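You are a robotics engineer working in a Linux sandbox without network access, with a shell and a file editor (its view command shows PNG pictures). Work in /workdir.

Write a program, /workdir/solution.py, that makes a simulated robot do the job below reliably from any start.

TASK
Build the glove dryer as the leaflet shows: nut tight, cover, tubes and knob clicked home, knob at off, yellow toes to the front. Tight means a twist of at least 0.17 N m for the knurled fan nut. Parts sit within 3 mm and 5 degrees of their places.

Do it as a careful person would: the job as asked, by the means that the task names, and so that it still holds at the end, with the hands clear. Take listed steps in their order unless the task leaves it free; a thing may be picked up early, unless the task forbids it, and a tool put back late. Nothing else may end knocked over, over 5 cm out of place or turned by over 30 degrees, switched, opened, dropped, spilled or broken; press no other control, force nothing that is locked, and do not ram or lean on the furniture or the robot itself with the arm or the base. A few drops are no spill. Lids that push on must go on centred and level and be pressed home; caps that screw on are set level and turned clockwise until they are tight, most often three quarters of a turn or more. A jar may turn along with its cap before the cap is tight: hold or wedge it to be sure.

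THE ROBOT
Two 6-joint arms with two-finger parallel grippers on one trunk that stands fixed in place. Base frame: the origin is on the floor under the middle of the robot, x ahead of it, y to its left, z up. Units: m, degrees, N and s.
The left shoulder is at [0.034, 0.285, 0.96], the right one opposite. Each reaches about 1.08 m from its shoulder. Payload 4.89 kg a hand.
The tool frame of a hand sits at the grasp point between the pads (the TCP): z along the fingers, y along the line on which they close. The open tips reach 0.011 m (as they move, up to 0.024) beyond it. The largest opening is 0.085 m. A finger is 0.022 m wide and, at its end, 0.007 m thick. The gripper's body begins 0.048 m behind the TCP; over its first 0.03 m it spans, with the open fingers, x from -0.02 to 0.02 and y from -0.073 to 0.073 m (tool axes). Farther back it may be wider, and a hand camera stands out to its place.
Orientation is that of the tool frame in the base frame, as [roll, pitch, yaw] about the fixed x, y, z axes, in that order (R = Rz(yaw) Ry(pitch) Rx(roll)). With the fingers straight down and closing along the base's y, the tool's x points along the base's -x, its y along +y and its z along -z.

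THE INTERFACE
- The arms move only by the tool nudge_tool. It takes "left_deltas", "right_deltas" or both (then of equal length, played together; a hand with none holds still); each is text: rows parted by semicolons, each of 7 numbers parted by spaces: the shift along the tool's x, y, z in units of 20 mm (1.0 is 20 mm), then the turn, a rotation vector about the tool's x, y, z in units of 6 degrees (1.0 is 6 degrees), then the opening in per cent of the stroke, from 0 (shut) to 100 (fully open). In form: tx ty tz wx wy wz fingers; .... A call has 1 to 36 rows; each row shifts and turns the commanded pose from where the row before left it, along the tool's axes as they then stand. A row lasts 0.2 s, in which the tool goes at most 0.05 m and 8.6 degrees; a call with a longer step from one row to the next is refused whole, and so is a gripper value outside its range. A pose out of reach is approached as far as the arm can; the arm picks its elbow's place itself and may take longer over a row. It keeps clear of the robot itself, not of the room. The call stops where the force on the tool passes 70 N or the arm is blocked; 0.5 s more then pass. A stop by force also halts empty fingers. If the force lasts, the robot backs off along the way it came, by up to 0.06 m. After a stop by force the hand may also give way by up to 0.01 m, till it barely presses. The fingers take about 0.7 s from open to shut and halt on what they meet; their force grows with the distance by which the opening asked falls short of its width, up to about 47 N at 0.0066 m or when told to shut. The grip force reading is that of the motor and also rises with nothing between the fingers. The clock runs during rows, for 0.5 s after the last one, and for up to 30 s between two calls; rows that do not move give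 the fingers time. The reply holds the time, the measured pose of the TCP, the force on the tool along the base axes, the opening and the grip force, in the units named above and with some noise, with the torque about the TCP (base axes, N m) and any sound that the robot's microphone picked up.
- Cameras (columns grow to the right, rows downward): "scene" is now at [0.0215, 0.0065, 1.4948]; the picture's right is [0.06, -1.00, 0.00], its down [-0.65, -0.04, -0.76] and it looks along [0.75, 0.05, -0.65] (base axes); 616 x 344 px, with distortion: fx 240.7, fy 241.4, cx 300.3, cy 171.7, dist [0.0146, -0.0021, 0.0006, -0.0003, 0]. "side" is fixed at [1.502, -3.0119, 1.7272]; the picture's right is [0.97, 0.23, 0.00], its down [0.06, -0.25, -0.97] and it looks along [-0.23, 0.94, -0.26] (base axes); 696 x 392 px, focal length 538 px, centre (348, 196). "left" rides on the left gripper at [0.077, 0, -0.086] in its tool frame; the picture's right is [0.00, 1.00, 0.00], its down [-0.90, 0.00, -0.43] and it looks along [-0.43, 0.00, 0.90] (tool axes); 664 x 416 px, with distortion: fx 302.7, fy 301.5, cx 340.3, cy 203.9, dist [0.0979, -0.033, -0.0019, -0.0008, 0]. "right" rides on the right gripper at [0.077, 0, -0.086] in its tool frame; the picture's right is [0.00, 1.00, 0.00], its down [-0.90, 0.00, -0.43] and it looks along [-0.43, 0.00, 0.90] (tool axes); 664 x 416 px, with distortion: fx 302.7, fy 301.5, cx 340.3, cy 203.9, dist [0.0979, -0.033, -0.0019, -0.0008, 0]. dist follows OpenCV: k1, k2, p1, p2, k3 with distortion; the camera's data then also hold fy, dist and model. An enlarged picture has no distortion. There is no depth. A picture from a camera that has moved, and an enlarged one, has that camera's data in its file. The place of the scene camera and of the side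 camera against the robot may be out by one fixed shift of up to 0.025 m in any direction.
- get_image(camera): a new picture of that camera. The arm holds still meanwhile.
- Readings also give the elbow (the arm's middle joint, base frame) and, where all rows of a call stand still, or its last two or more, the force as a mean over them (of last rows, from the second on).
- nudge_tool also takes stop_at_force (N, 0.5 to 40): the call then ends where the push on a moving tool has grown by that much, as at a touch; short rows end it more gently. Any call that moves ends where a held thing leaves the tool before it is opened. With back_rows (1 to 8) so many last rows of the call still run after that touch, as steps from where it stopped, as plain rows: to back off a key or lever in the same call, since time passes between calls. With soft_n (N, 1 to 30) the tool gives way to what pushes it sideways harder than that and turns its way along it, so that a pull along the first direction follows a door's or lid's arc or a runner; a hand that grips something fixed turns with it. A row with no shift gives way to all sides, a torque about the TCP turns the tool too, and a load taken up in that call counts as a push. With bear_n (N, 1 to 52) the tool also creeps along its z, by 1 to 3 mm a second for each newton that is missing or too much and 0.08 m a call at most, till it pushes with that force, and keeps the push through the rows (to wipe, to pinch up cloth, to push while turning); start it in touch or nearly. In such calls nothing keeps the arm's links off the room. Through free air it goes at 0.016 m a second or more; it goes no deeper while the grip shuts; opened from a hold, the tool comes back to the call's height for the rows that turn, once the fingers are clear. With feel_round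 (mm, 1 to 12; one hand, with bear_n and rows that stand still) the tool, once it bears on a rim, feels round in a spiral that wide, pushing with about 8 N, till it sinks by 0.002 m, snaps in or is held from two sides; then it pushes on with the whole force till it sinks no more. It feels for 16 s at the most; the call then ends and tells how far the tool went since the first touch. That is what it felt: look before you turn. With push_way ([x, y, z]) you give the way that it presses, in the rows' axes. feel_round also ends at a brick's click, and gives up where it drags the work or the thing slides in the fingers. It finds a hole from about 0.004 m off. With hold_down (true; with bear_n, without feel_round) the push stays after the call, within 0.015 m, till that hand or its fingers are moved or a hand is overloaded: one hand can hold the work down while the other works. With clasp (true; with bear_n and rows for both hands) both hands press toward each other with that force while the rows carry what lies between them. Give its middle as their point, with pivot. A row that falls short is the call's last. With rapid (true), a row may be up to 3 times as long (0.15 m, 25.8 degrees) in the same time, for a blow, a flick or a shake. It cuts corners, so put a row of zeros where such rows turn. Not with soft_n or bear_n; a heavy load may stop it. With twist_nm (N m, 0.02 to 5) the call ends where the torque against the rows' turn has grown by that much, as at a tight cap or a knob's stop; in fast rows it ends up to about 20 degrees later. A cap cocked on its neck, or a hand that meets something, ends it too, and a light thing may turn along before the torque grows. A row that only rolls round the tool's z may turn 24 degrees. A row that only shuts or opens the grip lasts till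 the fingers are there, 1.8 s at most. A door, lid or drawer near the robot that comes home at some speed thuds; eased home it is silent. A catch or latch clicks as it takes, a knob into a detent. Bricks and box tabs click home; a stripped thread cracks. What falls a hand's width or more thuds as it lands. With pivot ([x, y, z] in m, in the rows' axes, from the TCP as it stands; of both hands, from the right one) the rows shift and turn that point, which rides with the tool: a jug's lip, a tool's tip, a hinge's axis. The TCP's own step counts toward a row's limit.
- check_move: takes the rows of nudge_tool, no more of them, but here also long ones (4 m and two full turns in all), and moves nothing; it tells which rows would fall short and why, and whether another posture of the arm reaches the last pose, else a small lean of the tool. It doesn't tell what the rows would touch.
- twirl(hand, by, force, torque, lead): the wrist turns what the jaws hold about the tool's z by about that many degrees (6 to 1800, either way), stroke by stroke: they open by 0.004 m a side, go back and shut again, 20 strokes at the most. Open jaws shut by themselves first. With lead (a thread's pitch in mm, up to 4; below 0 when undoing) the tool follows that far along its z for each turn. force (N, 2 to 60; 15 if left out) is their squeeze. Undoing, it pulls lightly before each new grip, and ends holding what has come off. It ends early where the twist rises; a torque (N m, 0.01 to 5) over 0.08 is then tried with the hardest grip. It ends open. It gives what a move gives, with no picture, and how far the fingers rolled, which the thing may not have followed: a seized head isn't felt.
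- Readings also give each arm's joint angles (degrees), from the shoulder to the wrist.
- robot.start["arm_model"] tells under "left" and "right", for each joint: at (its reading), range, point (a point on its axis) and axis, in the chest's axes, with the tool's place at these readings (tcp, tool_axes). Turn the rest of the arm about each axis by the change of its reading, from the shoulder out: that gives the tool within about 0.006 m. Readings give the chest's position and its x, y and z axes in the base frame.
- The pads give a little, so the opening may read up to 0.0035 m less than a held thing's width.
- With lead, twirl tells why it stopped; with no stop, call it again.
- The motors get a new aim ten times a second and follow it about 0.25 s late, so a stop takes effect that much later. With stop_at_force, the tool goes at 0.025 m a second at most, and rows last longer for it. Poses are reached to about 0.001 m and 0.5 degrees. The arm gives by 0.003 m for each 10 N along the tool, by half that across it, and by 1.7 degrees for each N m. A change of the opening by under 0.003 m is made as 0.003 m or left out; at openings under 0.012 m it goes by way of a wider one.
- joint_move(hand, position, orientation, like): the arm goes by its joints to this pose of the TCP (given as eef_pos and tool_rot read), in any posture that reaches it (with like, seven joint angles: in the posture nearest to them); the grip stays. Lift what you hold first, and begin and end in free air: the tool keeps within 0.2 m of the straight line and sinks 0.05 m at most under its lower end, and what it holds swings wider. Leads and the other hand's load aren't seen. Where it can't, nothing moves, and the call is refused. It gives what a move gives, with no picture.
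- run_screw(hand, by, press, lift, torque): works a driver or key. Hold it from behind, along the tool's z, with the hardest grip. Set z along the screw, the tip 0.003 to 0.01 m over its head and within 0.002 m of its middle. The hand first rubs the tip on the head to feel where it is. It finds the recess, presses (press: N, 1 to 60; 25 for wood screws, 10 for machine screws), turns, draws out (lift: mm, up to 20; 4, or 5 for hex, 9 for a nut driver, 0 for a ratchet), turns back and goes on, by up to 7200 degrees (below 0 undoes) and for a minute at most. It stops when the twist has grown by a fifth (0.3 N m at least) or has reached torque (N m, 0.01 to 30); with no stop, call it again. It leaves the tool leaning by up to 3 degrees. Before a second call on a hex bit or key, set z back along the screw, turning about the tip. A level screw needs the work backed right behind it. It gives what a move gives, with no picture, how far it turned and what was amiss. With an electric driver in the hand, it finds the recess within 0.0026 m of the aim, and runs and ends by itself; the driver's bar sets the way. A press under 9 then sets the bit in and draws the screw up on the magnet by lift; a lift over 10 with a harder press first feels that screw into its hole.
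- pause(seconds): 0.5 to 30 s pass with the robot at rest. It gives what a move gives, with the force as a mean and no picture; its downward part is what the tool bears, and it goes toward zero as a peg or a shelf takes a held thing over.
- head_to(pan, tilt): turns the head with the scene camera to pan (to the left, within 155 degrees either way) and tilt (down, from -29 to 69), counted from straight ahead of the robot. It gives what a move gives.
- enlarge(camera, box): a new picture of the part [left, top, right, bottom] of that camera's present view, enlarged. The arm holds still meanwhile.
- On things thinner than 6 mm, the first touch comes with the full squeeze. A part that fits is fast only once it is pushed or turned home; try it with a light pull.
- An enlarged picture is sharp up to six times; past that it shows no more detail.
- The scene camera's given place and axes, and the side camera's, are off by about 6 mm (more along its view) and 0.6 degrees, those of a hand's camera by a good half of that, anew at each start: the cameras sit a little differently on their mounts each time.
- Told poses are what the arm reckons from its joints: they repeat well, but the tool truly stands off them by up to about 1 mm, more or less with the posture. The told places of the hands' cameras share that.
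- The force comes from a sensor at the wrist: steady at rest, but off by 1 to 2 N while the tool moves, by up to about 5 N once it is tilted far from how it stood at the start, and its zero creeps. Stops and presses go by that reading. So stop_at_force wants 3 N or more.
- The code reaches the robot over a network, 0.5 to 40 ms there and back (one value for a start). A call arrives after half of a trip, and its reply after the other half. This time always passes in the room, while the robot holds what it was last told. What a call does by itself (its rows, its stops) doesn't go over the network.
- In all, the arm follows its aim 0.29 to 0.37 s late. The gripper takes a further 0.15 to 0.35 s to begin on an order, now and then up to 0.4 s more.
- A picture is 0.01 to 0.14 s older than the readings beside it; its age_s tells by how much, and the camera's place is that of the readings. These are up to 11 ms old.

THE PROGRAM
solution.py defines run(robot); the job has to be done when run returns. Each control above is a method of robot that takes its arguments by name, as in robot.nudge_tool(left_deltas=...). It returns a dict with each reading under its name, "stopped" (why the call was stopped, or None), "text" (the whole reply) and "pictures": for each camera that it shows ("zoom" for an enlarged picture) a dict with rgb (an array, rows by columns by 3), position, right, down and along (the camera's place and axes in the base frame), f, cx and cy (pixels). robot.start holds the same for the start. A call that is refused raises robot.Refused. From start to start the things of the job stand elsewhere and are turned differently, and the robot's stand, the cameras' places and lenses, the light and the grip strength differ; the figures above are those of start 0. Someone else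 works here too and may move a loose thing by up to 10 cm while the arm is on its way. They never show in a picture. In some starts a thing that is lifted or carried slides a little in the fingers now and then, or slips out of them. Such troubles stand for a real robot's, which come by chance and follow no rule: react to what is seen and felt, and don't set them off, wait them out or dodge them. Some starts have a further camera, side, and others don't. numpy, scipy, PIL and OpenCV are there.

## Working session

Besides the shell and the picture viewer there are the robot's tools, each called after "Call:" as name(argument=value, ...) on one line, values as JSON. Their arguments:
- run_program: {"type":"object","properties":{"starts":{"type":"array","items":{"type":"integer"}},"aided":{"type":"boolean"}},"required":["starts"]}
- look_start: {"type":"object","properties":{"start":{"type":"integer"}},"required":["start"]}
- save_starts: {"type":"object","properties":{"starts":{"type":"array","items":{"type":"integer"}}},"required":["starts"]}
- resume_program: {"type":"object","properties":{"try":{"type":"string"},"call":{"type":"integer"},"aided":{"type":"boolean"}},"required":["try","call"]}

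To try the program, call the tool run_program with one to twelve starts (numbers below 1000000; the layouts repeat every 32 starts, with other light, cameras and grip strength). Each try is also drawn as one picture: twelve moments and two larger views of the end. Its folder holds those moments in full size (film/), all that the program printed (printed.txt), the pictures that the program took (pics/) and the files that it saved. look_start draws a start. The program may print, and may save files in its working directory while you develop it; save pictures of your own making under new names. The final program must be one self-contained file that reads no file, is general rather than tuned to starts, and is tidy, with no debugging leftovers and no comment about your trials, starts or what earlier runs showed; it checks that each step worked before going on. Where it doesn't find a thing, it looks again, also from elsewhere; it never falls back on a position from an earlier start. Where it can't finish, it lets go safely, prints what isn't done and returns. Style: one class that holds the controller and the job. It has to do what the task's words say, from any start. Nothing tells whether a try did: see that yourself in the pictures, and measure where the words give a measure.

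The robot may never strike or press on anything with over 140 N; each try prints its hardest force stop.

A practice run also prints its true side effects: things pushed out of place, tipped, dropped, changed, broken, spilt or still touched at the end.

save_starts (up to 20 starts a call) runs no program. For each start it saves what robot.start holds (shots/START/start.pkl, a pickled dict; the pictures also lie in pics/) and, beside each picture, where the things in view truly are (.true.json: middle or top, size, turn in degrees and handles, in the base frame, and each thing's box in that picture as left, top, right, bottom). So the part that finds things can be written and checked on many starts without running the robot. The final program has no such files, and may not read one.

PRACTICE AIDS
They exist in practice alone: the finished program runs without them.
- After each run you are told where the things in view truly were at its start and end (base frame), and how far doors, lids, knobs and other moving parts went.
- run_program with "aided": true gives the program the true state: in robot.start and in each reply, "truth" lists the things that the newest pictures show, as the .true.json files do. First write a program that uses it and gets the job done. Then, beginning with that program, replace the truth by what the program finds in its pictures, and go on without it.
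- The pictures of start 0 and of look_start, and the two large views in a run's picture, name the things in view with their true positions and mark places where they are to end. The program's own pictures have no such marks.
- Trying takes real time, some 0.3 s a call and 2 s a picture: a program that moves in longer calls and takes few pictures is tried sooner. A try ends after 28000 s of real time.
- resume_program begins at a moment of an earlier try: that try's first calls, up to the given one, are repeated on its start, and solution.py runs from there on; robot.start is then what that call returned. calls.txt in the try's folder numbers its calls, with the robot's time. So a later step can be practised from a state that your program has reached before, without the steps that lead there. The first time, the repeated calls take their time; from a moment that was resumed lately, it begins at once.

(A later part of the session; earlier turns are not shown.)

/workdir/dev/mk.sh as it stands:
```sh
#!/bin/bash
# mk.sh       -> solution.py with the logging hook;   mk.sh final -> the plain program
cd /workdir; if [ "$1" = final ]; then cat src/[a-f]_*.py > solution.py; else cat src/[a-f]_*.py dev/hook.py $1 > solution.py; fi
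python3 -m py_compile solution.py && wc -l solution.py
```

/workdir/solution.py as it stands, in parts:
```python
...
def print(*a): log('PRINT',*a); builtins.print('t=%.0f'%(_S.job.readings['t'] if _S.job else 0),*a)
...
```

```bash
cd /workdir && cat src/d_find.py
```

```text
# --------------------------------------------------------------------------------------
# Finding parts in pictures
# --------------------------------------------------------------------------------------

TABLE_GUESS = 0.74
CELL, LAYER = 4 * MM, 8 * MM
GRID_CORNER, GRID_SIZE = np.array([0.3, -0.7]), (250, 350)


def ramp(values, zero, one):
    return np.clip((values - zero) / (one - zero), 0, 1)


def tones(rgb):
    """Each pixel's hue (degrees), depth of colour (0 to 1) and brightness (0 to 255)."""
    hue, _, value = cv2.split(cv2.cvtColor(rgb.astype(np.float32), cv2.COLOR_RGB2HSV))
    return hue, (value - rgb.min(-1)) / (value + 25), value


def colour_maps(rgb):
    """How well each pixel suits each paint (0 to 255), judged against the table's wood and the glare on it."""
    hue, depth, value = tones(rgb)
    woody = (np.abs(hue - 38) < 14) & (depth > 0.17) & (depth < 0.55) & (value > 130)
    wood = [38, 0.35, 200]
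    if woody.mean() > 0.08:
        woody &= depth * value > 0.65 * np.percentile((depth * value)[woody], 90)
        wood = [np.median(channel[woody]) for channel in (hue, depth, value)]
    near_hue, near_depth, near_value = tones(cv2.medianBlur(rgb, 61))
    glare = (near_value > wood[2] - 10) & (near_depth < wood[1]) & (np.abs(near_hue - wood[0] - 10) < 22)
    ground_hue = np.where(glare, np.maximum(near_hue, wood[0]), wood[0])
    ground_depth = np.where(glare, np.maximum(near_depth, 0.4 * wood[1]), wood[1])

    def hues(middle, half):
        return ramp(np.abs(wrap(hue - middle)), half + 3, half - 3)

    vivid = ramp(depth - ground_depth, 0.08, 0.22)
    green = hues(130, 55) * ramp(depth, 0.05, 0.11)
    blue = hues(212, 23) * ramp(depth, 0.15, 0.3)
    plain = ramp(depth / wood[1], 0.8, 0.45) * (1 - green)
    washed_out = glare * ramp(np.abs(depth - near_depth), 0.1, 0.05) * ramp(depth, 0.04, 0.08) * (value > 240)
    maps = dict(green=green, blue=blue, plain=plain,
                purple=hues(292, 42) * ramp(depth, 0.1, 0.2),
                orange=hues((ground_hue - 1) / 2, (ground_hue - 1) / 2) * vivid,
                yellow=np.maximum(hues(wood[0] + 15, 20) * vivid, hues(wood[0] + 22, 12) * ramp(depth, 0.12, 0.25) * (1 - washed_out)),
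                red=hues(0, 16) * ramp(depth, 0.1, 0.3),
                dark=ramp(value / wood[2], 0.6, 0.4) * ramp(depth, 0.5, 0.3) * (1 - green),
                wood=np.maximum(hues(wood[0], 14) * (1 - plain) * (1 - vivid) * ramp(value / wood[2], 0.3, 0.5), washed_out))
    maps["brass"] = np.maximum(maps["yellow"] + maps["orange"], ramp(rgb.min(-1), 190, 235)).clip(0, 1)
    return {paint: (255 * suits).astype(np.uint8) for paint, suits in maps.items()}


def make_view(picture, hand, tool, opening):
    """A hand camera's picture, prepared for fitting. Its pose is the told one until it is calibrated."""
    told = shift(*picture["position"])
    told[:3, :3] = Rotation.from_matrix(np.stack([picture[axis] for axis in ("right", "down", "along")], -1)).as_matrix()
    rgb = np.ascontiguousarray(picture["rgb"])
    pyramid = {1: cv2.GaussianBlur(rgb, (0, 0), 0.6), 2: cv2.pyrDown(rgb)}
    for step in (4, 8):
        pyramid[step] = cv2.pyrDown(pyramid[step // 2])
    return Record(hand=hand, tool=tool, opening=opening, told=told, pose=told, pyramid=pyramid, colours=colour_maps(pyramid[2]),
                  focal=picture["f"], centre=np.array([picture["cx"], picture["cy"]]) - 0.5,
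                  size=np.array(rgb.shape[1::-1]), fingers=apply(inverse(told) @ tool, finger_screens(opening)))


def screens_in(view, things):
    """The triangles that the fingers and these things (mesh, pose) turn toward a camera."""
    posed = [(mesh, inverse(view.pose) @ pose) for mesh, pose in things]
    return np.concatenate([view.fingers] + [apply(pose, mesh.triangles[facing(mesh, pose)]) for mesh, pose in posed])


def paint_match(mesh, pose, sightings):
    """How well the colours in the pictures suit the mesh's paints, each paint counting alike."""
    suits = {}
    for sighting in sightings:
        view, place = sighting.view, inverse(sighting.view.pose) @ pose
        front = facing(mesh, place)
        walls = np.concatenate([apply(place, mesh.triangles[front]), sighting.screens])
        for paint in set(mesh.paints[front]) & set(view.colours):
            points = apply(place, surface_points(mesh, np.flatnonzero(front & (mesh.paints == paint)), 40)[0])
            pixels = project(view, points)
            pixels = pixels[in_sight(view, pixels) & ~covered(points, walls)]
            if len(pixels):
                suits.setdefault(paint, []).extend(sample(view.colours[paint], pixels / 2) / 255)
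    return np.mean([np.mean(values) for values in suits.values()]) if suits else 0.0


def locate(mesh, pose, views, spread, steps, hiding=(), frame=None, count=160):
    """Refine a mesh's pose. spread is its doubt along and about the frame's axes (mm, degrees) and in size (%)."""
    centre = shift(*mesh.centre)
    frame = shift(*(pose @ centre)[:3, 3]) if frame is None else frame

    def pose_at(values):
        return frame @ twist(values) @ inverse(frame) @ pose

    def sighting(view):
        seen_from = inverse(view.pose)
        return Record(mesh=mesh, view=view, screens=screens_in(view, hiding), place=lambda values: (
            seen_from @ pose_at(values) @ centre @ np.diag([1 + values[6]] * 3 + [1]) @ inverse(centre)))

    sightings = [sighting(view) for view in views]
    result = fit(sightings, np.maximum(spread, 0.01) * [MM, MM, MM, 1, 1, 1, 0.01], steps, count)
    result.pose = pose_at(result.values)
    result.match = paint_match(mesh, result.pose, sightings)
    result.score = result.support * (0.3 + 0.7 * result.match)
    return result


def turn_to_mark(pose, views):
    """The knob's pose turned so that its red mark lies where the pictures show it."""
    poses = pose @ turn("z", np.arange(0, 360, 6))
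    mark = np.array([(0, along, 16) for along in (5, 7, 9, 11)]) * MM
    redness = sum(sample(view.colours["red"], project(view, apply(inverse(view.pose) @ poses, mark)) / 2).sum(1)
                  for view in views)
    return poses[np.argmax(redness + np.roll(redness, 1) + np.roll(redness, -1))] if redness.max() > 200 else pose


def trim_to_mark(pose, view, hiding):
    """The knob's pose turned so that its mark runs as it does in a much enlarged view."""
    result = locate(KNOB_MARK, pose, [view], [0.7, 0.7, 0, 0, 0, 4, 3], (8, 4, 4, 2, 2), hiding)
    return pose @ turn("z", result.values[5]) if result.score > 0.5 and result.seen > 30 else pose


def best_views(views, mesh, pose, count):
    """The views that show most of a mesh, and show it largest."""
    def worth(view):
        points = apply(inverse(view.pose) @ pose, mesh.corners[::7])
        share = in_sight(view, project(view, points)).mean()
        return (share > 0.3) * share ** 2 * view.focal / norm(points).mean()

    return [view for view in sorted(views, key=worth, reverse=True)[:count] if worth(view) > 0]


def seen_from_above(view, paint, height):
    """A colour map laid on the grid at that height, and which cells the picture covers."""
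    grid = inverse(view.pose) @ shift(*GRID_CORNER, height)
    lens = np.array([[view.focal, 0, view.centre[0]], [0, view.focal, view.centre[1]], [0, 0, 2]])
    warp = lens @ np.stack([grid[:3, 0] * CELL, grid[:3, 1] * CELL, grid[:3, 3]], -1)
    both = cv2.merge([view.colours[paint], np.full_like(view.colours[paint], 255)])
    laid = cv2.warpPerspective(both, warp, GRID_SIZE, flags=cv2.INTER_LINEAR | cv2.WARP_INVERSE_MAP)
    xs, ys = (np.arange(size, dtype=np.float32) for size in GRID_SIZE)
    ahead = (warp[2, 0] * xs + warp[2, 2]) + (warp[2, 1] * ys)[:, None] > 0
    return laid[..., 0] * ahead / np.float32(255), laid[..., 1] * ahead / np.float32(255)


def colour_layer(views, paint, height):
    """For each cell at that height, the share of the views that show this paint there."""
    suits, seen = np.zeros((2, *GRID_SIZE[::-1]), np.float32)
    for view in views:
        more_suits, more_seen = seen_from_above(view, paint, height)
        suits += more_suits
        seen += more_seen
    return suits / (seen + 0.4)


def likely_poses(part_kind, rest, top, count):
    """Poses on a level top at which the part's surface has its colour and the air round it has not."""
    mesh = part_kind.mesh
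    corners = apply(rest.pose, mesh.corners)
    span = int((norm(corners[:, :2]).max() + 10 * MM) / CELL)
    heights = np.arange(LAYER / 2, corners[:, 2].max() + 10 * MM, LAYER)
    z, y, x = np.meshgrid(heights, *[np.arange(-span, span + 1) * CELL] * 2, indexing="ij")
    shown = np.isin(mesh.paints, (part_kind.colour, "brass")) & (mesh.normals @ rest.pose[2, :3] > -0.3)
    points, normals = surface_points(mesh, np.flatnonzero(shown), 3000)
    yaws = np.arange(0, rest.period or 1, 15)
    scores = []
    for yaw in yaws:
        pose = turn("z", yaw) @ rest.pose
        cells = np.floor(apply(pose, points - 2 * MM * normals) / [CELL, CELL, LAYER] + [span + 0.5, span + 0.5, 0])
        weights = np.zeros(x.shape, np.float32)
        np.add.at(weights, tuple(np.maximum(cells.T[::-1], 0).astype(int)), 1 / len(points))
        around = np.abs(distance_to(lumps_at(pose, part_kind.lumps), np.stack([x, y, z], -1)) - 7 * MM) < 4 * MM
        weights -= around / around.sum()
        scores.append(sum(cv2.filter2D(top.layer(part_kind.colour, level), -1, kernel)
                          for level, kernel in enumerate(weights)))
    best, best_yaw = np.max(scores, 0) * top.free, yaws[np.argmax(scores, 0)]
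    rows, columns = np.nonzero((best >= cv2.dilate(best, np.ones((9, 9)))) & (best > max(0.06, 0.35 * best.max())))
    return [shift(*GRID_CORNER + CELL * np.array([columns[k], rows[k]]), top.height)
            @ turn("z", best_yaw[rows[k], columns[k]]) @ rest.pose
            for k in np.argsort(-best[rows, columns])[:count]]


def level_top(views, height, paint, free=True):
    """A level top of that paint, with the colours seen in the layers over it and the cells where a part may rest."""
    layer = functools.lru_cache(40)(lambda colour, level: colour_layer(views, colour, height + (level + 0.5) * LAYER))
    return Record(height=height, layer=layer, free=free, bare=colour_layer(views, paint, height))


def find_base(views, dryer):
    """The base, with what is built onto it so far, in the views of a survey; None if it is not seen."""
    rest, table = Record(pose=np.eye(4), period=180), level_top(views, TABLE_GUESS, "wood")
    fits = [locate(dryer, pose @ turn("z", yaw), best_views(views, BASE.mesh, pose, 10),
                   [10, 10, 3, 0, 0, 5, 0], (8, 8, 4, 4, 2, 2), count=300)
            for pose in likely_poses(BASE, rest, table, 1) for yaw in (0, 180)]
    best = max(fits, key=lambda result: result.support, default=None)
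    return best if best and best.support > 0.25 else None


def calibrate(base_views, pad_views, base):
    """The base's pose, and how each hand's camera sits on its mount, from views of the base and the finger pads."""
    mounts = {hand: np.eye(4) for hand in HANDS}

    def base_at(values):
        return base @ twist(np.r_[values[:3], 0, 0, values[3]])

    def mount_at(values, hand):
        return mounts[hand] @ twist(values[4 + 6 * HANDS.index(hand):][:6])

    def sighting(view, mesh, screens, pose_at):
        return Record(mesh=mesh, view=view, screens=screens,
                      place=lambda values: inverse(view.told @ mount_at(values, view.hand)) @ pose_at(values))

    of_base = [sighting(view, BASE.mesh, view.fingers, base_at) for view in base_views]
    of_pads = [sighting(view, finger_pads(view.opening), view.fingers[:0], lambda _, view=view: view.tool) for view in pad_views]
    for sightings, steps in ((of_base, (8, 4, 2, 2)), (of_base + of_pads, (4, 2, 2, 1, 1))):
        values = fit(sightings, [5 * MM] * 3 + [2] + ([3 * MM] * 3 + [0.4] * 3) * 2, steps, 400).values
        base, mounts = base_at(values), {hand: mount_at(values, hand) for hand in HANDS}
    return base, mounts


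def cell_values(grid, points):
    """What a map of the table holds under these points."""
    columns, rows = np.moveaxis(np.rint((points[..., :2] - GRID_CORNER) / CELL).astype(int), -1, 0)
    return grid[np.clip(rows, 0, GRID_SIZE[1] - 1), np.clip(columns, 0, GRID_SIZE[0] - 1)]


def fence(points, margin):
    """Evenly spaced points on a line that runs round these flat points at that distance."""
    ways = turn("z", np.arange(0, 361, 15))[:, :2, 0]
    posts = points[np.argmax(points @ ways.T, 0)] + margin * ways
    along = np.r_[0, np.cumsum(norm(np.diff(posts, axis=0)))]
    return np.stack([np.interp(np.linspace(0, along[-1], 60), along, posts[:, k]) for k in (0, 1)], -1)


def stands_out(part_kind, pose, views):
    """The share of what lies just outside a part's outline that has another colour than the part."""
    alike = [1.0]
    for view in views:
        pixels = fence(project(view, apply(inverse(view.pose) @ pose, part_kind.mesh.corners)), 5)
        alike.extend(sample(view.colours[part_kind.colour], pixels / 2)[in_sight(view, pixels)] / 255)
    return 1 - np.mean(alike)


def loose(part_kind, pose, wobble=0, lift=0.014):
    """A loose part. wobble is the doubt about its lean (degrees), lift how far it has to rise to be free."""
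    return Record(kind=part_kind, pose=pose, wobble=wobble, lift=lift, score=0.0)


def doubt_about(part):
    """The spread for locating a loose part near where it is believed to be."""
    turns = part.kind.period or 10 < lean(part.pose) < 170
    return [3, 3, part.wobble / 2, part.wobble, part.wobble, 6 * bool(turns), 1.5]


def find_parts(views, places, dryer, known, doubted, anywhere):
    """A loose part for each of these places. Those known are looked for where they were.

    The others are looked for as parts are laid out on a table or, with anywhere, also fallen over or on
    the dryer. A find counts for less where a close look has failed to show such a part (doubted).
    """
    found, missing = [], [place.kind for place in places]

    def accept(candidates):
        candidates = list(candidates)
        for part, other in itertools.product(candidates, doubted):
            if part.kind is other.kind and norm(apply(part.pose - other.pose, [part.kind.mesh.centre])[0]) < 8 * MM:
                part.score *= 0.7
        for part in sorted(candidates, key=lambda part: -part.score * (1.15 if part.kind is LONG_TUBE else 1)):
            index = next((k for k, other in enumerate(missing) if other is part.kind), None)
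            if part.score > 0.25 and index is not None and not any(overlap(part, other) for other in found):
                found.append(part)
                del missing[index]

    accept(examine(part, views, dryer) for part in known)
    height = dryer.pose[2, 3]
    over_table, over_deck = (distance_to(dryer.lumps, grid_points(height + up * MM)) for up in (10, DECK + 10))
    tops = [level_top(views, height, "wood", over_table > 5 * MM)]
    if anywhere and missing:
        tops.append(level_top(views, height + DECK * MM, "green", (over_table < 0) & (over_deck > 3 * MM)))
    guesses = []
    for part_kind in {entry.name: entry for entry in missing}.values():
        rests = part_kind.rests if anywhere or part_kind in (SHORT_TUBE, LONG_TUBE) else part_kind.rests[:1]
        for top, rest in itertools.product(tops, rests):
            for pose in likely_poses(part_kind, rest, top, 30):
                ground = cell_values(top.bare, fence(apply(pose, part_kind.mesh.corners)[:, :2], 12 * MM))
                trust = ramp(np.mean(ground > 0.2), 0.25, 0.65) if top is tops[0] else 0.9
                guesses.append((loose(part_kind, pose, rest.wobble), trust * (1 if rest is rests[0] else 0.95)))
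        guesses += [(loose(part_kind, dryer.pose @ place.pose @ shift(0, 0, up), 4, place.travel + 0.012), 0.95)
                    for place in places if anywhere and place.kind is part_kind for up in (0, place.travel)]
    accept(examine(part, views, dryer, trust) for part, trust in guesses
           if trust > 0.4 and not any(overlap(part, other) for other in found))
    return found


def nearby(pose):
    """A pose and others round it, from which a fit may get past a shadow or a wrong edge."""
    ways = 8 * MM * turn("z", np.arange(0, 360, 60))[:, :2, 0]
    return [pose, *shift(*ways.T) @ pose]


def examine(part, views, dryer, trust=1.0):
    """A part fitted to the views of a survey, near a pose at which it may rest."""
    part_kind, pose, mesh, hiding = part.kind, part.pose, part.kind.mesh, [(dryer.mesh, dryer.pose)]
    views, starts = best_views(views, mesh, pose, 6), [pose]
    if part_kind is BOOT and not 10 < lean(pose) < 170:
        starts = pose @ turn("z", np.arange(0, 360, 30))
    elif mesh.centre[2] > 35 * MM and 45 < lean(pose) < 135 and stands_out(part_kind, pose, views) > 0.5:
        starts = pose @ shift(0, 0, np.arange(-24, 25, 12) * MM)
    spread = np.multiply(doubt_about(part), [1.3] * 6 + [0])
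    result = max((locate(mesh, start, views, spread, (2, 2), hiding, count=80) for start in starts),
                 key=lambda result: result.score * stands_out(part_kind, result.pose, views))
    if part_kind.colour not in ("plain", "dark") and result.match > 0.3 and result.support < 0.7:
        result = max((locate(mesh, start, views, spread, (2, 2), hiding, count=80) for start in nearby(result.pose)),
                     key=lambda result: result.support * result.score)
    if result.match > 0.2:
        pose = turn_to_mark(result.pose, views) if part_kind is KNOB else result.pose
        result = locate(mesh, pose, views, doubt_about(part), (1, 1), hiding, count=80)
    found = loose(part_kind, result.pose, part.wobble, part.lift)
    lowest = apply(result.pose, mesh.corners)[:, 2].min() - dryer.pose[2, 3]
    found.score = (result.score * trust * min(1.0, result.seen / 60) * ramp(lowest, -12 * MM, -5 * MM)
                   * ramp(stands_out(part_kind, result.pose, views), 0.2, 0.9))
    return found


def best_fit(mesh, starts, views, spread, **options):
    return max((locate(mesh, start, views, spread, (2, 2, 1, 1), count=200, **options) for start in starts),
               key=lambda result: result.score)


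def find_in_hand(part_kind, pose, view):
    """A held part, which may have slid or swung round between the pads."""
    mesh, pinch = part_kind.mesh_in_hand, view.tool @ shift(0, 0, 0.015)
    across = unit(np.cross(pinch[:3, 1], UP))
    frame = pinch.copy()
    frame[:3, :3] = np.stack([across, np.cross(UP, across), UP], -1)
    slides = shift(0, 0, -np.arange(0, min(0.04, 1.6 * mesh.centre[2]), 0.006)) @ pose
    best = best_fit(mesh, [pose], [view], [0.7, 0.5, 1.3, 0.3, 0.6, 0.3, 1.5], frame=frame)
    slid = best_fit(mesh, slides, [view], [0.7, 0.5, 3, 0.3, 2, 0.3, 3], frame=frame)
    change = inverse(frame) @ slid.pose @ inverse(pose) @ frame
    if (change[2, 3] < -2.5 * MM or lean(change) > 4.5) and slid.score > max(best.score + 0.06, 0.35):
        best = slid
    if best.score < 0.4:
        swings = pinch @ turn("y", np.arange(-40, 41, 10)) @ inverse(pinch)
        starts = swings[:, None] @ np.concatenate([slides[::2], shift(0, 0, [0.006, 0.013]) @ pose])
        swung = best_fit(mesh, starts.reshape(-1, 4, 4), [view], [3, 0.5, 3, 0.3, 4, 0.3, 1], frame=frame)
        if swung.score > max(best.score + 0.12, 0.42):
            best = swung
    return best


def find_at_place(place, dryer, views, close_up):
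    """A part at its place on the dryer, with how far it is beside and above it (m), leans and is turned (degrees)."""
    part_kind, pose, hiding = place.kind, dryer.pose @ place.pose, [(dryer.mesh, dryer.pose)]
    mesh, spread = part_kind.mesh, [0.8, 0.8, 3, 1, 1, 5 * bool(part_kind.period), 3]
    starts = pose @ shift(0, 0, np.arange(0, 0.001 if place.fast else place.travel + 0.004, 0.006))
    if part_kind is KNOB:
        starts = [turn_to_mark(start, views) for start in starts]
    best = best_fit(mesh, starts, views, spread, hiding=hiding)
    if close_up:
        best.pose = trim_to_mark(best.pose, close_up, hiding)
    if part_kind in (GLOVE, BOOT) and best.score < 0.45:
        best = best_fit(mesh, [best.pose, *pose @ turn("z", np.arange(15, part_kind.period, 15))], views, spread, hiding=hiding)
    if not place.fast and best.score < 0.55 and (best.pose - pose)[2, 3] > 5 * MM:
        ways = turn("z", np.arange(0, 360, 45))
        cocked = [pose @ ways @ shift(aside * MM, 0, place.travel - sunk * MM) @ turn("y", angle) @ inverse(ways)
                  for aside, sunk, angle in ((7, 0, 0), (3, 3, 15), (1, 5, 30))]
        other = best_fit(mesh, np.concatenate(cocked), views, [2, 2, 2, 6, 6, 0, 1], hiding=hiding)
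        best = other if other.score > best.score + 0.08 else best
    miss = inverse(pose) @ best.pose
    offset = apply(miss, [mesh.centre])[0] - mesh.centre
    best.beside, best.above, best.leans = norm(offset[:2]), offset[2], lean(miss)
    best.turned = wrap(heading(miss[:3, 0]), part_kind.period) if part_kind in (KNOB, GLOVE, BOOT) else 0.0
    return best


def overlap(first, second):
    def reaches_into(part, other):
        core = (part.kind.mesh.corners + part.kind.mesh.centre) / 2
        return distance_to(lumps_at(other.pose, other.kind.lumps), apply(part.pose, core)).min() < 0

    return reaches_into(first, second) or reaches_into(second, first)


def grid_points(height):
    rows, columns = np.indices(GRID_SIZE[::-1])
    return np.stack([*(GRID_CORNER + CELL * np.stack([columns, rows], -1)).transpose(2, 0, 1), 0 * rows + height], -1)


def distance_map(region):
    """The distance from each cell to a region of cells; below zero inside it."""
    inside, outside = (cv2.distanceTransform(cells.astype(np.uint8), cv2.DIST_L2, 5) for cells in (region, ~region))
    return np.clip((outside - inside) * CELL, -1, 1)


def largest_patch(cells):
    count, labels, facts, _ = cv2.connectedComponentsWithStats(cells.astype(np.uint8))
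    return labels == 1 + np.argmax(facts[1:, cv2.CC_STAT_AREA]) if count > 1 else cells


def wide_patches(cells, width):
    return cv2.morphologyEx(cells.astype(np.uint8), cv2.MORPH_OPEN, np.ones((width, width))) > 0


def hull_of(cells):
    return cv2.fillConvexPoly(np.zeros(cells.shape, np.uint8), cv2.convexHull(np.argwhere(cells)[:, ::-1]), 1) > 0


def map_table(views, height, known, earlier):
    """Distances to the table's edge, to low things that are not among the known lumps, and to the leaflet.

    As a floor may look like the table, its top is only trusted between places where things have been seen to stand.
    """
    wood, above = colour_layer(views, "wood", height), colour_layer(views, "wood", height + 0.04)
    gaps = distance_to(known, grid_points(height + 0.008))
    surely_top, maybe_top = (hull_of(largest_patch(wide_patches(cv2.blur(wood, (3, 3)) > share, 5)) | (gaps < -0.004))
                             for share in (0.7, 0.45))
    strange = gaps > 0.02
    ahead = grid_points(height)[..., 0]
    hidden = wide_patches(strange & (cv2.blur(wood, (5, 5)) < 0.3), 11)
    behind_work = maybe_top & (ahead > ahead[surely_top].mean() - 0.1)
    leaflet = hidden & (distance_map(largest_patch(wide_patches(hidden & behind_work, 7))) < 0.15)
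    stood_on = hull_of((gaps < 0.012) | (earlier.stood_on if earlier else False))
    return Record(height=height, stood_on=stood_on, edge=distance_map(~(surely_top & stood_on)), leaflet=distance_map(leaflet),
                  clutter=distance_map(wide_patches(strange & maybe_top & (above < 0.25), 2)))
```

```bash
cd /workdir && cat src/e_plan.py
```

```text
# --------------------------------------------------------------------------------------
# Planning grips and routes. A scene has the map of the table and the lumps that stand on it.
# --------------------------------------------------------------------------------------

CLUTTER_HEIGHT, LEAFLET_HEIGHT, LEAFLET_LEAN = 0.065, 0.31, 0.2
ARM_RADIUS, MOVE_COST = 0.058, 2.5


def room_at(scene, points, radii=0.0):
    """The room between balls and the things on the table. Unknown clutter never quite rules a place out."""
    height = points[..., 2] - scene.table.height
    leaflet = np.maximum(cell_values(scene.table.leaflet, points) + LEAFLET_LEAN * height, height - LEAFLET_HEIGHT)
    clutter = np.maximum(cell_values(scene.table.clutter, points), height - CLUTTER_HEIGHT)
    return np.minimum(np.minimum(distance_to(scene.lumps, points), leaflet) - radii, np.maximum(clutter - radii, 3 * MM))


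def clearances(scene, tools, chains, balls):
    """For each tool pose the room left round the finger ends, and round the rest of the hand and arm."""
    forearm = [share * chains[:, 0] + (1 - share) * chains[:, 1] for share in (0.2, 0.4, 0.7)]
    centres = np.concatenate([apply(tools, balls[..., :3]), chains, np.stack(forearm, 1)], 1)
    # Up on the dryer the arm needs more room, as it sags when it presses a part home.
    arm = ARM_RADIUS + 0.025 * ramp(tools[:, 2, 3] - scene.table.height, 0.03, 0.07)
    radii = np.concatenate([np.broadcast_to(balls[..., 3], (len(tools), balls.shape[-2])), np.tile(arm[:, None], 7)], 1)
    over_table = centres[..., 2] - radii - scene.table.height
    # The finger ends may come closer to what is under them than to what is beside them.
    centres[:, :FINGER_BALLS, 2] += 5 * MM
    room = room_at(scene, centres, radii)
    fingers = np.where(over_table[:, :FINGER_BALLS] > 0.5 * MM, room[:, :FINGER_BALLS], 0)
    return fingers.min(1), np.minimum(room, over_table)[:, FINGER_BALLS:].min(1)


def shortfall(values, enough, scale):
    return (np.maximum(enough - values, 0) / scale) ** 2


def tool_costs(scene, hand, tools, holds, lift, slack=0.0):
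    """How awkward it is to come to each tool pose with its grip and to lift from there.

    The cost is infinite where the arm does not reach, or where the hand lacks more room than slack.
    """
    backs = np.reshape([(0, grip.clear / 2, grip.clear, grip.back) for grip in holds], (-1, 4)).T
    stations = np.concatenate([[shift(0, 0, lift) @ tools], tools @ shift(0, 0, -backs)])
    joints, usable, chains = solve_arm(hand, stations)
    costs, usable = np.full(len(tools), np.inf), np.flatnonzero(usable[:-1].all(0))
    if len(usable):
        balls, joints = np.stack([holds[k].balls for k in usable]), joints[0, usable]
        fingers, body = np.min([clearances(scene, at[usable], chain[usable], balls) for at, chain in zip(stations, chains)], 0)
        elbow, bend, roll = joints[:, 2], np.abs(joints[:, 4] - 90), np.abs(joints[:, 5])
        cost = (((180 - lean(tools[usable])) / 35) ** 2 + shortfall(elbow, 28, 12) + shortfall(elbow, 12, 3)
                + 0.001 * roll + shortfall(-roll, -150, 25) + shortfall(-bend, -45, 15)
                + shortfall(fingers, 7 * MM, 2.5 * MM) + shortfall(body, 18 * MM, 7 * MM))
        costs[usable] = np.where((fingers + slack > 1.5 * MM) & (body + slack > 2 * MM), cost, np.inf)
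    return costs


def grip_costs(scene, hand, part_kind, holds, poses, lift, as_it_is=False):
    """For each pose of a part and each grip: how awkward it is, and which of the part's spins suits it best."""
    alike = poses[:, None] @ part_kind.spins[:1 if as_it_is else None]
    grip_poses = np.stack([grip.pose for grip in holds])
    jaws_slope, fingers_slope = (alike[..., 2, :3] @ grip_poses[:, :3, axis].T for axis in (1, 2))
    costs = np.full(jaws_slope.shape, np.inf)
    sensible = np.argwhere((np.abs(jaws_slope) < (0.9 if as_it_is else 0.4)) & (fingers_slope < -0.15))
    for first in range(0, len(sensible), 2000):
        pose, spin, grip = sensible[first:first + 2000].T
        tools = alike[pose, spin] @ grip_poses[grip]
        costs[pose, spin, grip] = tool_costs(scene, hand, tools, [holds[k] for k in grip], lift)
        # A flat part is hard to locate from a camera that sees it edge-on.
        if part_kind.mesh.centre[2] < 10 * MM:
            costs[pose, spin, grip] += shortfall(tools[:, 2, :3] @ CAMERA_MOUNT[:3, 3], 0.06, 0.03)
    return costs.min(1), costs.argmin(1)


def options(scene, part_kind, poses, lift=0.014, holds=None):
    """grip_costs for these holds or all of a kind's grips, with the left hand and then with the right one."""
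    holds = holds or part_kind.grips
    both = [grip_costs(scene, hand, part_kind, holds, poses, lift) for hand in HANDS]
    costs, spins = (np.concatenate(halves, 1) for halves in zip(*both))
    return Record(poses=poses, costs=costs + [grip.penalty for grip in holds * 2], spins=spins)


def pick_cost(scene, part_kind, pose):
    return options(scene, part_kind, pose[None]).costs.min()


def best_hold(scene, part_kind, holds, poses, lift):
    """The hand and grip that suit a part best at all of these poses, and its first pose spun to suit; or None."""
    found = options(scene, part_kind, np.stack(poses), lift, holds)
    choice = np.argmin(found.costs.sum(0))
    if np.isinf(found.costs[:, choice]).any():
        return None
    return HANDS[choice // len(holds)], holds[choice % len(holds)], poses[0] @ part_kind.spins[found.spins[0, choice]]


def site_options(scene, place, base):
    found = options(scene, place.kind, (base @ place.pose)[None], place.travel + 5 * MM)
    if place.kind is NUT:
        found.costs[:, [lean(grip.pose) < 177 for grip in NUT.grips * 2]] = np.inf
    return found


def rest_like(part_kind, pose):
    """The way to rest that a part has at this pose."""
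    return rest_on(part_kind.mesh, shift(*-pose[:3, 3]) @ pose, 360)


def resting_places(scene, part_kind, rest, count):
    """Poses in that rest on free spots of the table that both arms reach as well as may be."""
    points = grid_points(scene.table.height + 0.01)[::4, ::4].reshape(-1, 3)
    room = np.minimum(room_at(scene, points), cell_values(scene.table.edge, points))
    room -= norm(apply(rest.pose, part_kind.mesh.corners)[:, :2]).max()
    farther = np.maximum(*(norm((points - shoulder_of(hand))[:, :2]) for hand in HANDS))
    worth = np.where(room > 0.012, 3 * np.minimum(room, 0.06) - np.maximum(farther, 0.78), -np.inf)
    spots = []
    while len(spots) < count and np.isfinite(worth.max()):
        spots.append(shift(*points[np.argmax(worth), :2], scene.table.height))
        worth[norm(points - spots[-1][:3, 3]) < 0.07] = -np.inf
    return (np.reshape(spots, (-1, 1, 4, 4)) @ turn("z", np.arange(0, rest.period or 1, 30)) @ rest.pose).reshape(-1, 4, 4)


def plan_move(scene, part, place, base, by_way_of_table=False):
    """The first move on the easiest way to bring a part to its place: straight there, or to a new grip."""
    part_kind = part.kind
    states = [options(scene, part_kind, part.pose[None], part.lift), site_options(scene, place, base)]
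    least = states[0].costs.min() + states[1].costs.min() + MOVE_COST
    move = first_move(part_kind, states, by_way_of_table)
    for rest, count in zip(part_kind.rests[:3], (6, 3, 3)):
        if move.cost > least + MOVE_COST * (1 if rest is part_kind.rests[0] else 1.8) and abs(lean(rest.pose) - 180) > 1:
            states.append(options(scene, part_kind, resting_places(scene, part_kind, rest, count)))
            move = first_move(part_kind, states, by_way_of_table)
    move.part, move.place = part, place if move.final else None
    return move


def first_move(part_kind, states, by_way_of_table):
    """The first link of the cheapest chain of grips that leads from the first state to the second."""
    poses, costs, spins = (np.concatenate([vars(state)[name] for state in states]) for name in ("poses", "costs", "spins"))
    shared = costs[:, np.isfinite(costs).sum(0) > 1]
    links = np.array([(row + shared).min(1, initial=np.inf) for row in shared]) + MOVE_COST
    links[:, 0] = np.inf
    if by_way_of_table:
        links[0, 1] = np.inf
    to_go = np.where(np.arange(len(costs)) == 1, 0, np.inf)
    for _ in range(3):
        to_go = np.minimum(to_go, (links + to_go).min(1))
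    target = np.argmin(links[0] + to_go)
    choice = np.argmin(costs[0] + costs[target])
    hand, grip = divmod(choice, len(part_kind.grips))
    start, end = (poses[state] @ part_kind.spins[spins[state, choice]] for state in (0, target))
    cost = links[0, target] + to_go[target]
    return Record(cost=cost, effort=costs[0, choice] if np.isfinite(cost) else cost, hand=HANDS[hand],
                  grip=part_kind.grips[grip], start=start, end=end, final=target == 1)


def lattice(*axes):
    return np.array(list(itertools.product(*axes)), float)


def pinches(part, hand, near=None):
    """Grips by the finger ends on any two opposite sides of a part, also askew, as far as that hand reaches.

    They are sought coarsely all round, or finely near one of them.
    """
    mesh, found = part.kind.mesh, []
    points, normals = surface_points(mesh, np.arange(len(mesh.areas)), 2500)
    middle = apply(part.pose, [mesh.centre])[0]
    if near:
        ways = near.way + lattice((-7, 0, 7), (-3, -1, 2), (-9, 0, 9))
        grid = near.tip + lattice(range(-6, 7, 3), range(-4, 5, 2)) * MM
    else:
        ways = lattice(range(-45, 31, 15), range(25, 56, 5), (0, 167, 193))
        grid = lattice(range(-60, 61, 6), range(-60, 25, 4)) * MM
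    for yaw, tilt, roll in ways:
        frame = shift(*middle) @ hand_down(heading(middle - shoulder_of(hand)) + yaw, tilt) @ turn("z", roll)
        tips = grid[solve_arm(hand, frame @ shift(grid[:, 0], 0, grid[:, 1] - 25 * MM))[1]]
        frame = inverse(part.pose) @ frame
        x, y, z = apply(inverse(frame), points).T
        for tip_x, tip_z in tips:
            between = np.flatnonzero((np.abs(x - tip_x) < 8 * MM) & (np.abs(z - tip_z + 18 * MM) < 15 * MM))
            if len(between) < 25:
                continue
            low, high = y[between].min(), y[between].max()
            first, second = (between[np.abs(y[between] - end) < 1.2 * MM] for end in (low, high))
            inward, outward = -unit(normals[first].mean(0)), unit(normals[second].mean(0))
            across = unit(inward + outward)
            taper, skew = np.degrees(np.arccos(np.clip([inward @ outward, across @ frame[:3, 1]], -1, 1)))
            if taper < 35 and skew < 33 and high - low < STROKE - 12 * MM:
                width = min((points[second].mean(0) - points[first].mean(0)) @ across, high - low)
                found.append(Record(pose=frame @ shift(tip_x, (low + high) / 2, tip_z - finger_reach(width)), width=width,
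                                    opening=min(round(high - low + PLAY + skew / 3 * MM, 3), STROKE),
                                    squeeze=part.kind.grips[0].squeeze, way=(yaw, tilt, roll), tip=(tip_x, tip_z),
                                    penalty=3 + (skew / 20) ** 2 + (taper / 15) ** 2 + shortfall(len(between), 120, 60)))
    return [grip for grip in found if clears_part(fitted(grip, mesh), part.kind.lumps)]


def pinch_costs(scene, part, hand, holds, slack=0.0):
    tools = part.pose @ np.reshape([grip.pose for grip in holds], (-1, 4, 4))
    return tool_costs(scene, hand, tools, holds, part.lift, slack) + [grip.penalty for grip in holds]


def good_pinches(scene, part, hand):
    """The finely sought pinches round those that nearly or really fit into the scene."""
    holds, seeds = pinches(part, hand), {}
    costs = pinch_costs(scene, part, hand, holds, 6 * MM)
    for k in np.argsort(costs)[:np.isfinite(costs).sum()]:
        seeds.setdefault(holds[k].way, holds[k])
    return [grip for seed in list(seeds.values())[:4] for grip in [seed, *pinches(part, hand, seed)]]


def plan_fetch(scene, part):
    """A move that brings a part which is too far away for a proper grip to a nearer spot of the table."""
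    ends, best = resting_places(scene, part.kind, rest_like(part.kind, part.pose), 4), Record(cost=np.inf)
    for hand in HANDS:
        holds = good_pinches(scene, part, hand)
        efforts = pinch_costs(scene, part, hand, holds)
        for k in np.argsort(efforts)[:5]:
            costs = efforts[k] + tool_costs(scene, hand, ends @ holds[k].pose, [holds[k]] * len(ends), part.lift) + 2 * MOVE_COST
            if costs.min(initial=np.inf) < best.cost:
                best = Record(cost=costs.min(), effort=efforts[k], hand=hand, grip=holds[k], part=part,
                              start=part.pose, end=ends[np.argmin(costs)], place=None)
    return best


def plan_slide(table, dryer, parts, part):
    """Two shifts of the dryer along its sides after which a part that it screens can be fetched; none if in vain."""
    points = np.concatenate([apply(other.pose, other.kind.mesh.corners) for other in parts])
    others = [entry for other in parts if other is not part for entry in lumps_at(other.pose, other.kind.lumps)]
    gap, best, least = min(distance_to(dryer.lumps[:1], points).min() - 1 * MM, 8 * MM), [], 17.0
    for x, y in sorted(lattice(*[np.arange(-4, 5) * 0.04] * 2), key=norm)[1:]:
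        along, across = x * dryer.pose[:3, 0], y * dryer.pose[:3, 1]
        end, cost = shift(*along + across), 10 * (abs(x) + abs(y))
        corners = apply(end @ dryer.pose, BASE.mesh.corners)
        clear = [legs for legs in ([along, across], [across, along])
                 if distance_to(dryer.lumps[:1], points - np.cumsum(np.repeat(legs, 16, 0) / 16, 0)[:, None]).min() > gap]
        if (clear and cost + 3 + 2 * MOVE_COST < least
                and min(cell_values(table.edge, corners).min(), cell_values(table.leaflet, corners).min()) > 0):
            cost += plan_fetch(Record(table=table, lumps=others + lumps_at(end, dryer.lumps)), part).cost
            if cost < least:
                best, least = clear[0], cost
    return best


def raised(hand, pose, height, pull=0.0):
    """The pose lifted to that height and drawn toward the shoulder, by more if the reach calls for it."""
    inward = unit((shoulder_of(hand) - pose[:3, 3])[:2])
    pulls = pull + np.arange(0, 0.3, 0.004)
    poses = shift(pulls * inward[0], pulls * inward[1], max(height - pose[2, 3], 0)) @ pose
    return poses[np.argmax(solve_arm(hand, poses)[0][:, 2] > 12)]


def fall_risk(table, feet):
    """The chance that a part ends on the floor if it slips while its foot is at these points."""
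    inland, height = cell_values(table.edge, feet) + 0.03, np.maximum(feet[..., 2] - table.height, 0)
    return 0.5 * np.exp(np.minimum(-2 * inland / (height + 0.02), 0.7))


def leg_length(hand, starts, ends):
    """How far the hand's outer parts travel between poses."""
    turns = np.abs(solve_arm(hand, starts)[0] - solve_arm(hand, ends)[0])[..., 3:].sum(-1)
    return norm((ends - starts)[..., :3, 3]) + 0.08 * np.radians(turns)


def plan_route(scene, hand, start, goal, opening, cargo):
    """Poses to pass from start to goal, and the least room on the way.

    cargo are points of a held part, which is carried low and well inside the table's edges.
    A route leads over a pose above its start, one on the way and one above its goal.
    """
    balls, table, laden = hand_balls(opening), scene.table, len(cargo) > 0
    heights = table.height + np.array([0.03, 0.055, 0.085, 0.12, 0.17, 0.22, 0.28, 0.34, 0.42][0 if laden else 5:])

    def feet(tools):
        points = apply(tools, cargo if laden else np.zeros((1, 3)))
        return np.concatenate([points[..., :2].mean(-2), points[..., 2:].min(-2)], -1)

    def room_of(tools):
        _, usable, chains = solve_arm(hand, tools)
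        room = np.minimum(*clearances(scene, tools, chains, balls))
        if laden:
            room = np.minimum(np.minimum(room, room_at(scene, apply(tools, cargo)).min(1)), feet(tools)[:, 2] - table.height)
        return np.where(usable | (norm((tools[:, None] - [start, goal])[..., :3, 3]).min(1) < 1e-4), room, -1.0)

    def above(pose):
        poses = [raised(hand, pose, height + pose[2, 3] - feet(pose)[2], pull) for height in heights for pull in (0, 0.07, 0.2)]
        return np.unique([pose] + poses, axis=0)

    def plain_costs(starts, ends):
        shares, length = np.linspace(0.05, 0.95, 10)[:, None, None, None], leg_length(hand, starts[:, None], ends)
        risk = fall_risk(table, (1 - shares) * feet(starts)[:, None] + shares * feet(ends)).mean(0)
        return (length + 0.05 * (length > 1e-6)) * (1 + 30 * laden * risk)

    layers = [start[None], above(start), above(start), above(goal), goal[None]]
    if laden:
        spots = grid_points(0)[::20, ::20][table.edge[::20, ::20] > 0.06]
        turned = blend(hand, start, goal, np.array([0, 0.5, 1]))
        poses = (shift(*spots.T)[:, None, None] @ shift(0, 0, heights[:5])[:, None] @ shift(*-feet(turned).T) @ turned).reshape(-1, 4, 4)
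        layers[2] = np.concatenate([layers[2], poses[room_of(poses) > 0.025]])
    costs, rooms = [plain_costs(*pair) for pair in zip(layers, layers[1:])], {}
    end_rooms = room_of(np.stack([start, goal]))
    # A leg is only checked for room once it is part of the route that seems best.
    while True:
        totals = costs[0].T[:, :, None] + costs[1][:, :, None] + costs[2] + costs[3][:, 0]
        picks = (0, *np.unravel_index(np.argmin(totals), totals.shape), 0)
        legs = [(k, picks[k], picks[k + 1]) for k in range(4) if costs[k][picks[k], picks[k + 1]] > 1e-6]
        unchecked = [leg for leg in legs if leg not in rooms]
        if not unchecked:
            return Record(cost=totals.min(), vias=[layers[k + 1][j] for k, _, j in legs[:-1]],
                          room=min((rooms[leg] for leg in legs), default=0.0))
        k, i, j = unchecked[0]
        ends = layers[k][i], layers[k + 1][j]
        tools = blend(hand, *ends, np.linspace(0, 1, 2 + int(leg_length(hand, *ends) / 0.015)))
        room = room_of(tools)
        wanted = np.minimum(0.03, (end_rooms + 0.25 * norm((tools[:, None] - [start, goal])[..., :3, 3])).min(1))
        rooms[k, i, j] = (room - np.minimum(wanted, 0)).min()
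        costs[k][i, j] += 0.2 * min(shortfall(room, wanted - 1 * MM, 5 * MM).max(), 200) + 50 * (rooms[k, i, j] < 0)


def outer_points(part_kind, pose):
    """A few points that span a part, for keeping it clear while it is carried."""
    ways = turn("z", np.arange(0, 360, 45))[:, :3, 0]
    points = []
    for place, (half_x, half_y, half_z, rounding) in lumps_at(pose, part_kind.lumps):
        round_about = np.sign(ways.round(3)) * [half_x - rounding, half_y - rounding, 0] + rounding * ways
        points += [apply(place, round_about + [0, 0, z]) for z in np.linspace(-half_z, half_z, 2 + int(half_z / 0.025))]
    return np.concatenate(points)
```

```bash
cd /workdir && cp -r src dev/src_021 && awk 'length>120{print FILENAME":"FNR": "$0}' src/*.py | cut -c1-190; python3 -c "import pyflakes" 2>&1; python3 -c "import pycodestyle" 2>&1; cat dev/ed.py
```

```text
src/c_parts.py:122:     return Record(name=name, colour=colour, mesh=mesh, lumps=lumps, period=period, spins=spins, push=push, two_ended=two_ended,
src/d_find.py:46:                 yellow=np.maximum(hues(wood[0] + 15, 20) * vivid, hues(wood[0] + 22, 12) * ramp(depth, 0.12, 0.25) * (1 - washed_out)),
src/d_find.py:49:                 wood=np.maximum(hues(wood[0], 14) * (1 - plain) * (1 - vivid) * ramp(value / wood[2], 0.3, 0.5), washed_out))
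src/d_find.py:57:     told[:3, :3] = Rotation.from_matrix(np.stack([picture[axis] for axis in ("right", "down", "along")], -1)).as_matrix()
src/d_find.py:62:     return Record(hand=hand, tool=tool, opening=opening, told=told, pose=told, pyramid=pyramid, colours=colour_maps(pyramid[2]),
src/d_find.py:215:     of_pads = [sighting(view, finger_pads(view.opening), view.fingers[:0], lambda _, view=view: view.tool) for view in pad_views]
src/d_find.py:363:         best = best_fit(mesh, [best.pose, *pose @ turn("z", np.arange(15, part_kind.period, 15))], views, spread, hiding=hiding)
src/d_find.py:424:     return Record(height=height, stood_on=stood_on, edge=distance_map(~(surely_top & stood_on)), leaflet=distance_map(leaflet),
src/e_plan.py:16:     return np.minimum(np.minimum(distance_to(scene.lumps, points), leaflet) - radii, np.maximum(clutter - radii, 3 * MM))
src/e_plan.py:49:         fingers, body = np.min([clearances(scene, at[usable], chain[usable], balls) for at, chain in zip(stations, chains)], 0)
src/e_plan.py:119:     return (np.reshape(spots, (-1, 1, 4, 4)) @ turn("z", np.arange(0, rest.period or 1, 30)) @ rest.pose).reshape(-1, 4, 4)
src/e_plan.py:129:         if move.cost > least + MOVE_COST * (1 if rest is part_kind.rests[0] else 1.8) and abs(lean(rest.pose) - 180) > 1:
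src/e_plan.py:138:     poses, costs, spins = (np.concatenate([vars(state)[name] for state in states]) for name in ("poses", "costs", "spins"))
src/e_plan.py:190:                 found.append(Record(pose=frame @ shift(tip_x, (low + high) / 2, tip_z - finger_reach(width)), width=width,
src/e_plan.py:193:                                     penalty=3 + (skew / 20) ** 2 + (taper / 15) ** 2 + shortfall(len(between), 120, 60)))
src/e_plan.py:218:             costs = efforts[k] + tool_costs(scene, hand, ends @ holds[k].pose, [holds[k]] * len(ends), part.lift) + 2 * MOVE_COST
src/e_plan.py:235:                  if distance_to(dryer.lumps[:1], points - np.cumsum(np.repeat(legs, 16, 0) / 16, 0)[:, None]).min() > gap]
src/e_plan.py:281:             room = np.minimum(np.minimum(room, room_at(scene, apply(tools, cargo)).min(1)), feet(tools)[:, 2] - table.height)
src/e_plan.py:285:         poses = [raised(hand, pose, height + pose[2, 3] - feet(pose)[2], pull) for height in heights for pull in (0, 0.07, 0.2)]
src/e_plan.py:297:         poses = (shift(*spots.T)[:, None, None] @ shift(0, 0, heights[:5])[:, None] @ shift(*-feet(turned).T) @ turned).reshape(-1, 4, 4)
src/f_job.py:71:         self.built = solid(BASE.mesh.skin, *(moved(other.pose, other.kind.mesh.skin) for other in self.places if other.filled))
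src/f_job.py:100:             table = np.c_[np.array(steps) / ([0.02] * 3 + [6] * 3), np.full(len(steps), 100 * self.opening[hand] / STROKE)]
src/f_job.py:107:             paths = {hand: blend(hand, self.aim[hand], goal, np.linspace(0, 1, count + 1)) for hand, goal in goals.items()}
src/f_job.py:108:             rows = {hand: np.array([untwist(step) for step in inverse(path[:-1]) @ path[1:]]) for hand, path in paths.items()}
src/f_job.py:109:             excess = max(max(norm(steps[:, :3]).max() / pace, norm(steps[:, 3:]).max() / 8.2) for steps in rows.values())
src/f_job.py:254:             self.base, self.mounts = calibrate(base_views + best_views(views, BASE.mesh, self.base, 8), pad_views, self.base)
src/f_job.py:400:         if not (self.travel(hand, shift(0, 0, 0.008) @ goal, guard=6) or self.move({hand: shift(0, 0, -0.004) @ goal}, 1.2 * MM, guard=3.5)
src/f_job.py:404:         as_planned = load.seen and abs((self.tool(hand) - goal)[2, 3]) < 4 * MM and load.grip.opening < load.grip.width + PLAY + 3 * MM
src/f_job.py:424:             if self.insert(place, goal) or not self.pull_to(hand, raised(hand, self.aim[hand], goal[2, 3] + place.travel + 0.012)):
src/f_job.py:459:             load.pose, load.origin, load.grip = load.pose @ over, load.origin @ over, flipped([load.grip], NUT_HEIGHT)[0]
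src/f_job.py:484:         """Judge a part at its place by the newest views of it; push it, turn it or take it as loose if it is not home."""
src/f_job.py:665:                 ends = np.concatenate([[origin], resting_places(self.scene(), load.kind, rest_like(load.kind, origin), 5)])
src/f_job.py:726:             print(f"stopped, as {reason}; not done:", ", ".join(place.kind.name for place in self.places if not place.checked))
Traceback (most recent call last):
  File "<string>", line 1, in <module>
    import pyflakes
ModuleNotFoundError: No module named 'pyflakes'
Traceback (most recent call last):
  File "<string>", line 1, in <module>
    import pycodestyle
ModuleNotFoundError: No module named 'pycodestyle'
import re
def sub(f,a,b,n=1):
    s=open(f).read(); assert s.count(a)>=1,(f,a); assert n==0 or s.count(a)==n,(f,a,s.count(a)); open(f,'w').write(s.replace(a,b))
def between(f,a,b,new):
    s=open(f).read(); i=s.index(a); j=s.index(b,i+1); open(f,'w').write(s[:i]+new+s[j:])
A,Bm,C,D,P,J=['/workdir/src/%s.py'%x for x in('a_geom','b_mesh','c_parts','d_find','e_plan','f_job')]
```

```bash
cd /workdir && dev/mk.sh final && python3 - <<'EOF'
import ast,re,collections
s=open('solution.py').read(); t=ast.parse(s)
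names=collections.Counter(n.id for n in ast.walk(t) if isinstance(n,ast.Name) and isinstance(n.ctx,ast.Load))
attrs=collections.Counter(n.attr for n in ast.walk(t) if isinstance(n,ast.Attribute) and isinstance(n.ctx,ast.Load))
for n in t.body:
    if isinstance(n,ast.FunctionDef) and not names[n.name]: print('unused fn',n.name)
    if isinstance(n,ast.Assign):
        for m in ast.walk(n.targets[0]):
            if isinstance(m,ast.Name) and not names[m.id]: print('unused const',m.id)
    if isinstance(n,ast.ClassDef):
        for f in n.body:
            if isinstance(f,ast.FunctionDef) and not attrs[f.name]: print('unused method',f.name)
# unused locals / args
for f in ast.walk(t):
    if isinstance(f,ast.FunctionDef):
        loads={n.id for n in ast.walk(f) if isinstance(n,ast.Name) and isinstance(n.ctx,ast.Load)}
        st={n.id for n in ast.walk(f) if isinstance(n,ast.Name) and isinstance(n.ctx,ast.Store)}|{a.arg for a in f.args.args}
        u=st-loads-{'_','self'}
        if u: print('unused in',f.name,u)
# record fields never read
kw={k.arg for c in ast.walk(t) if isinstance(c,ast.Call) and getattr(c.func,'id','')=='Record' for k in c.keywords if k.arg}
print([k for k in kw if not attrs[k]])
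print([ (f.name) for f in ast.walk(t) if isinstance(f,ast.FunctionDef) and not ast.get_docstring(f) and f.end_lineno-f.lineno>10])
EOF
```

```text
2072 solution.py
unused method __init__
unused fn run
['poses']
['base_kind', '__init__', 'pick', 'next_move', 'build']
```

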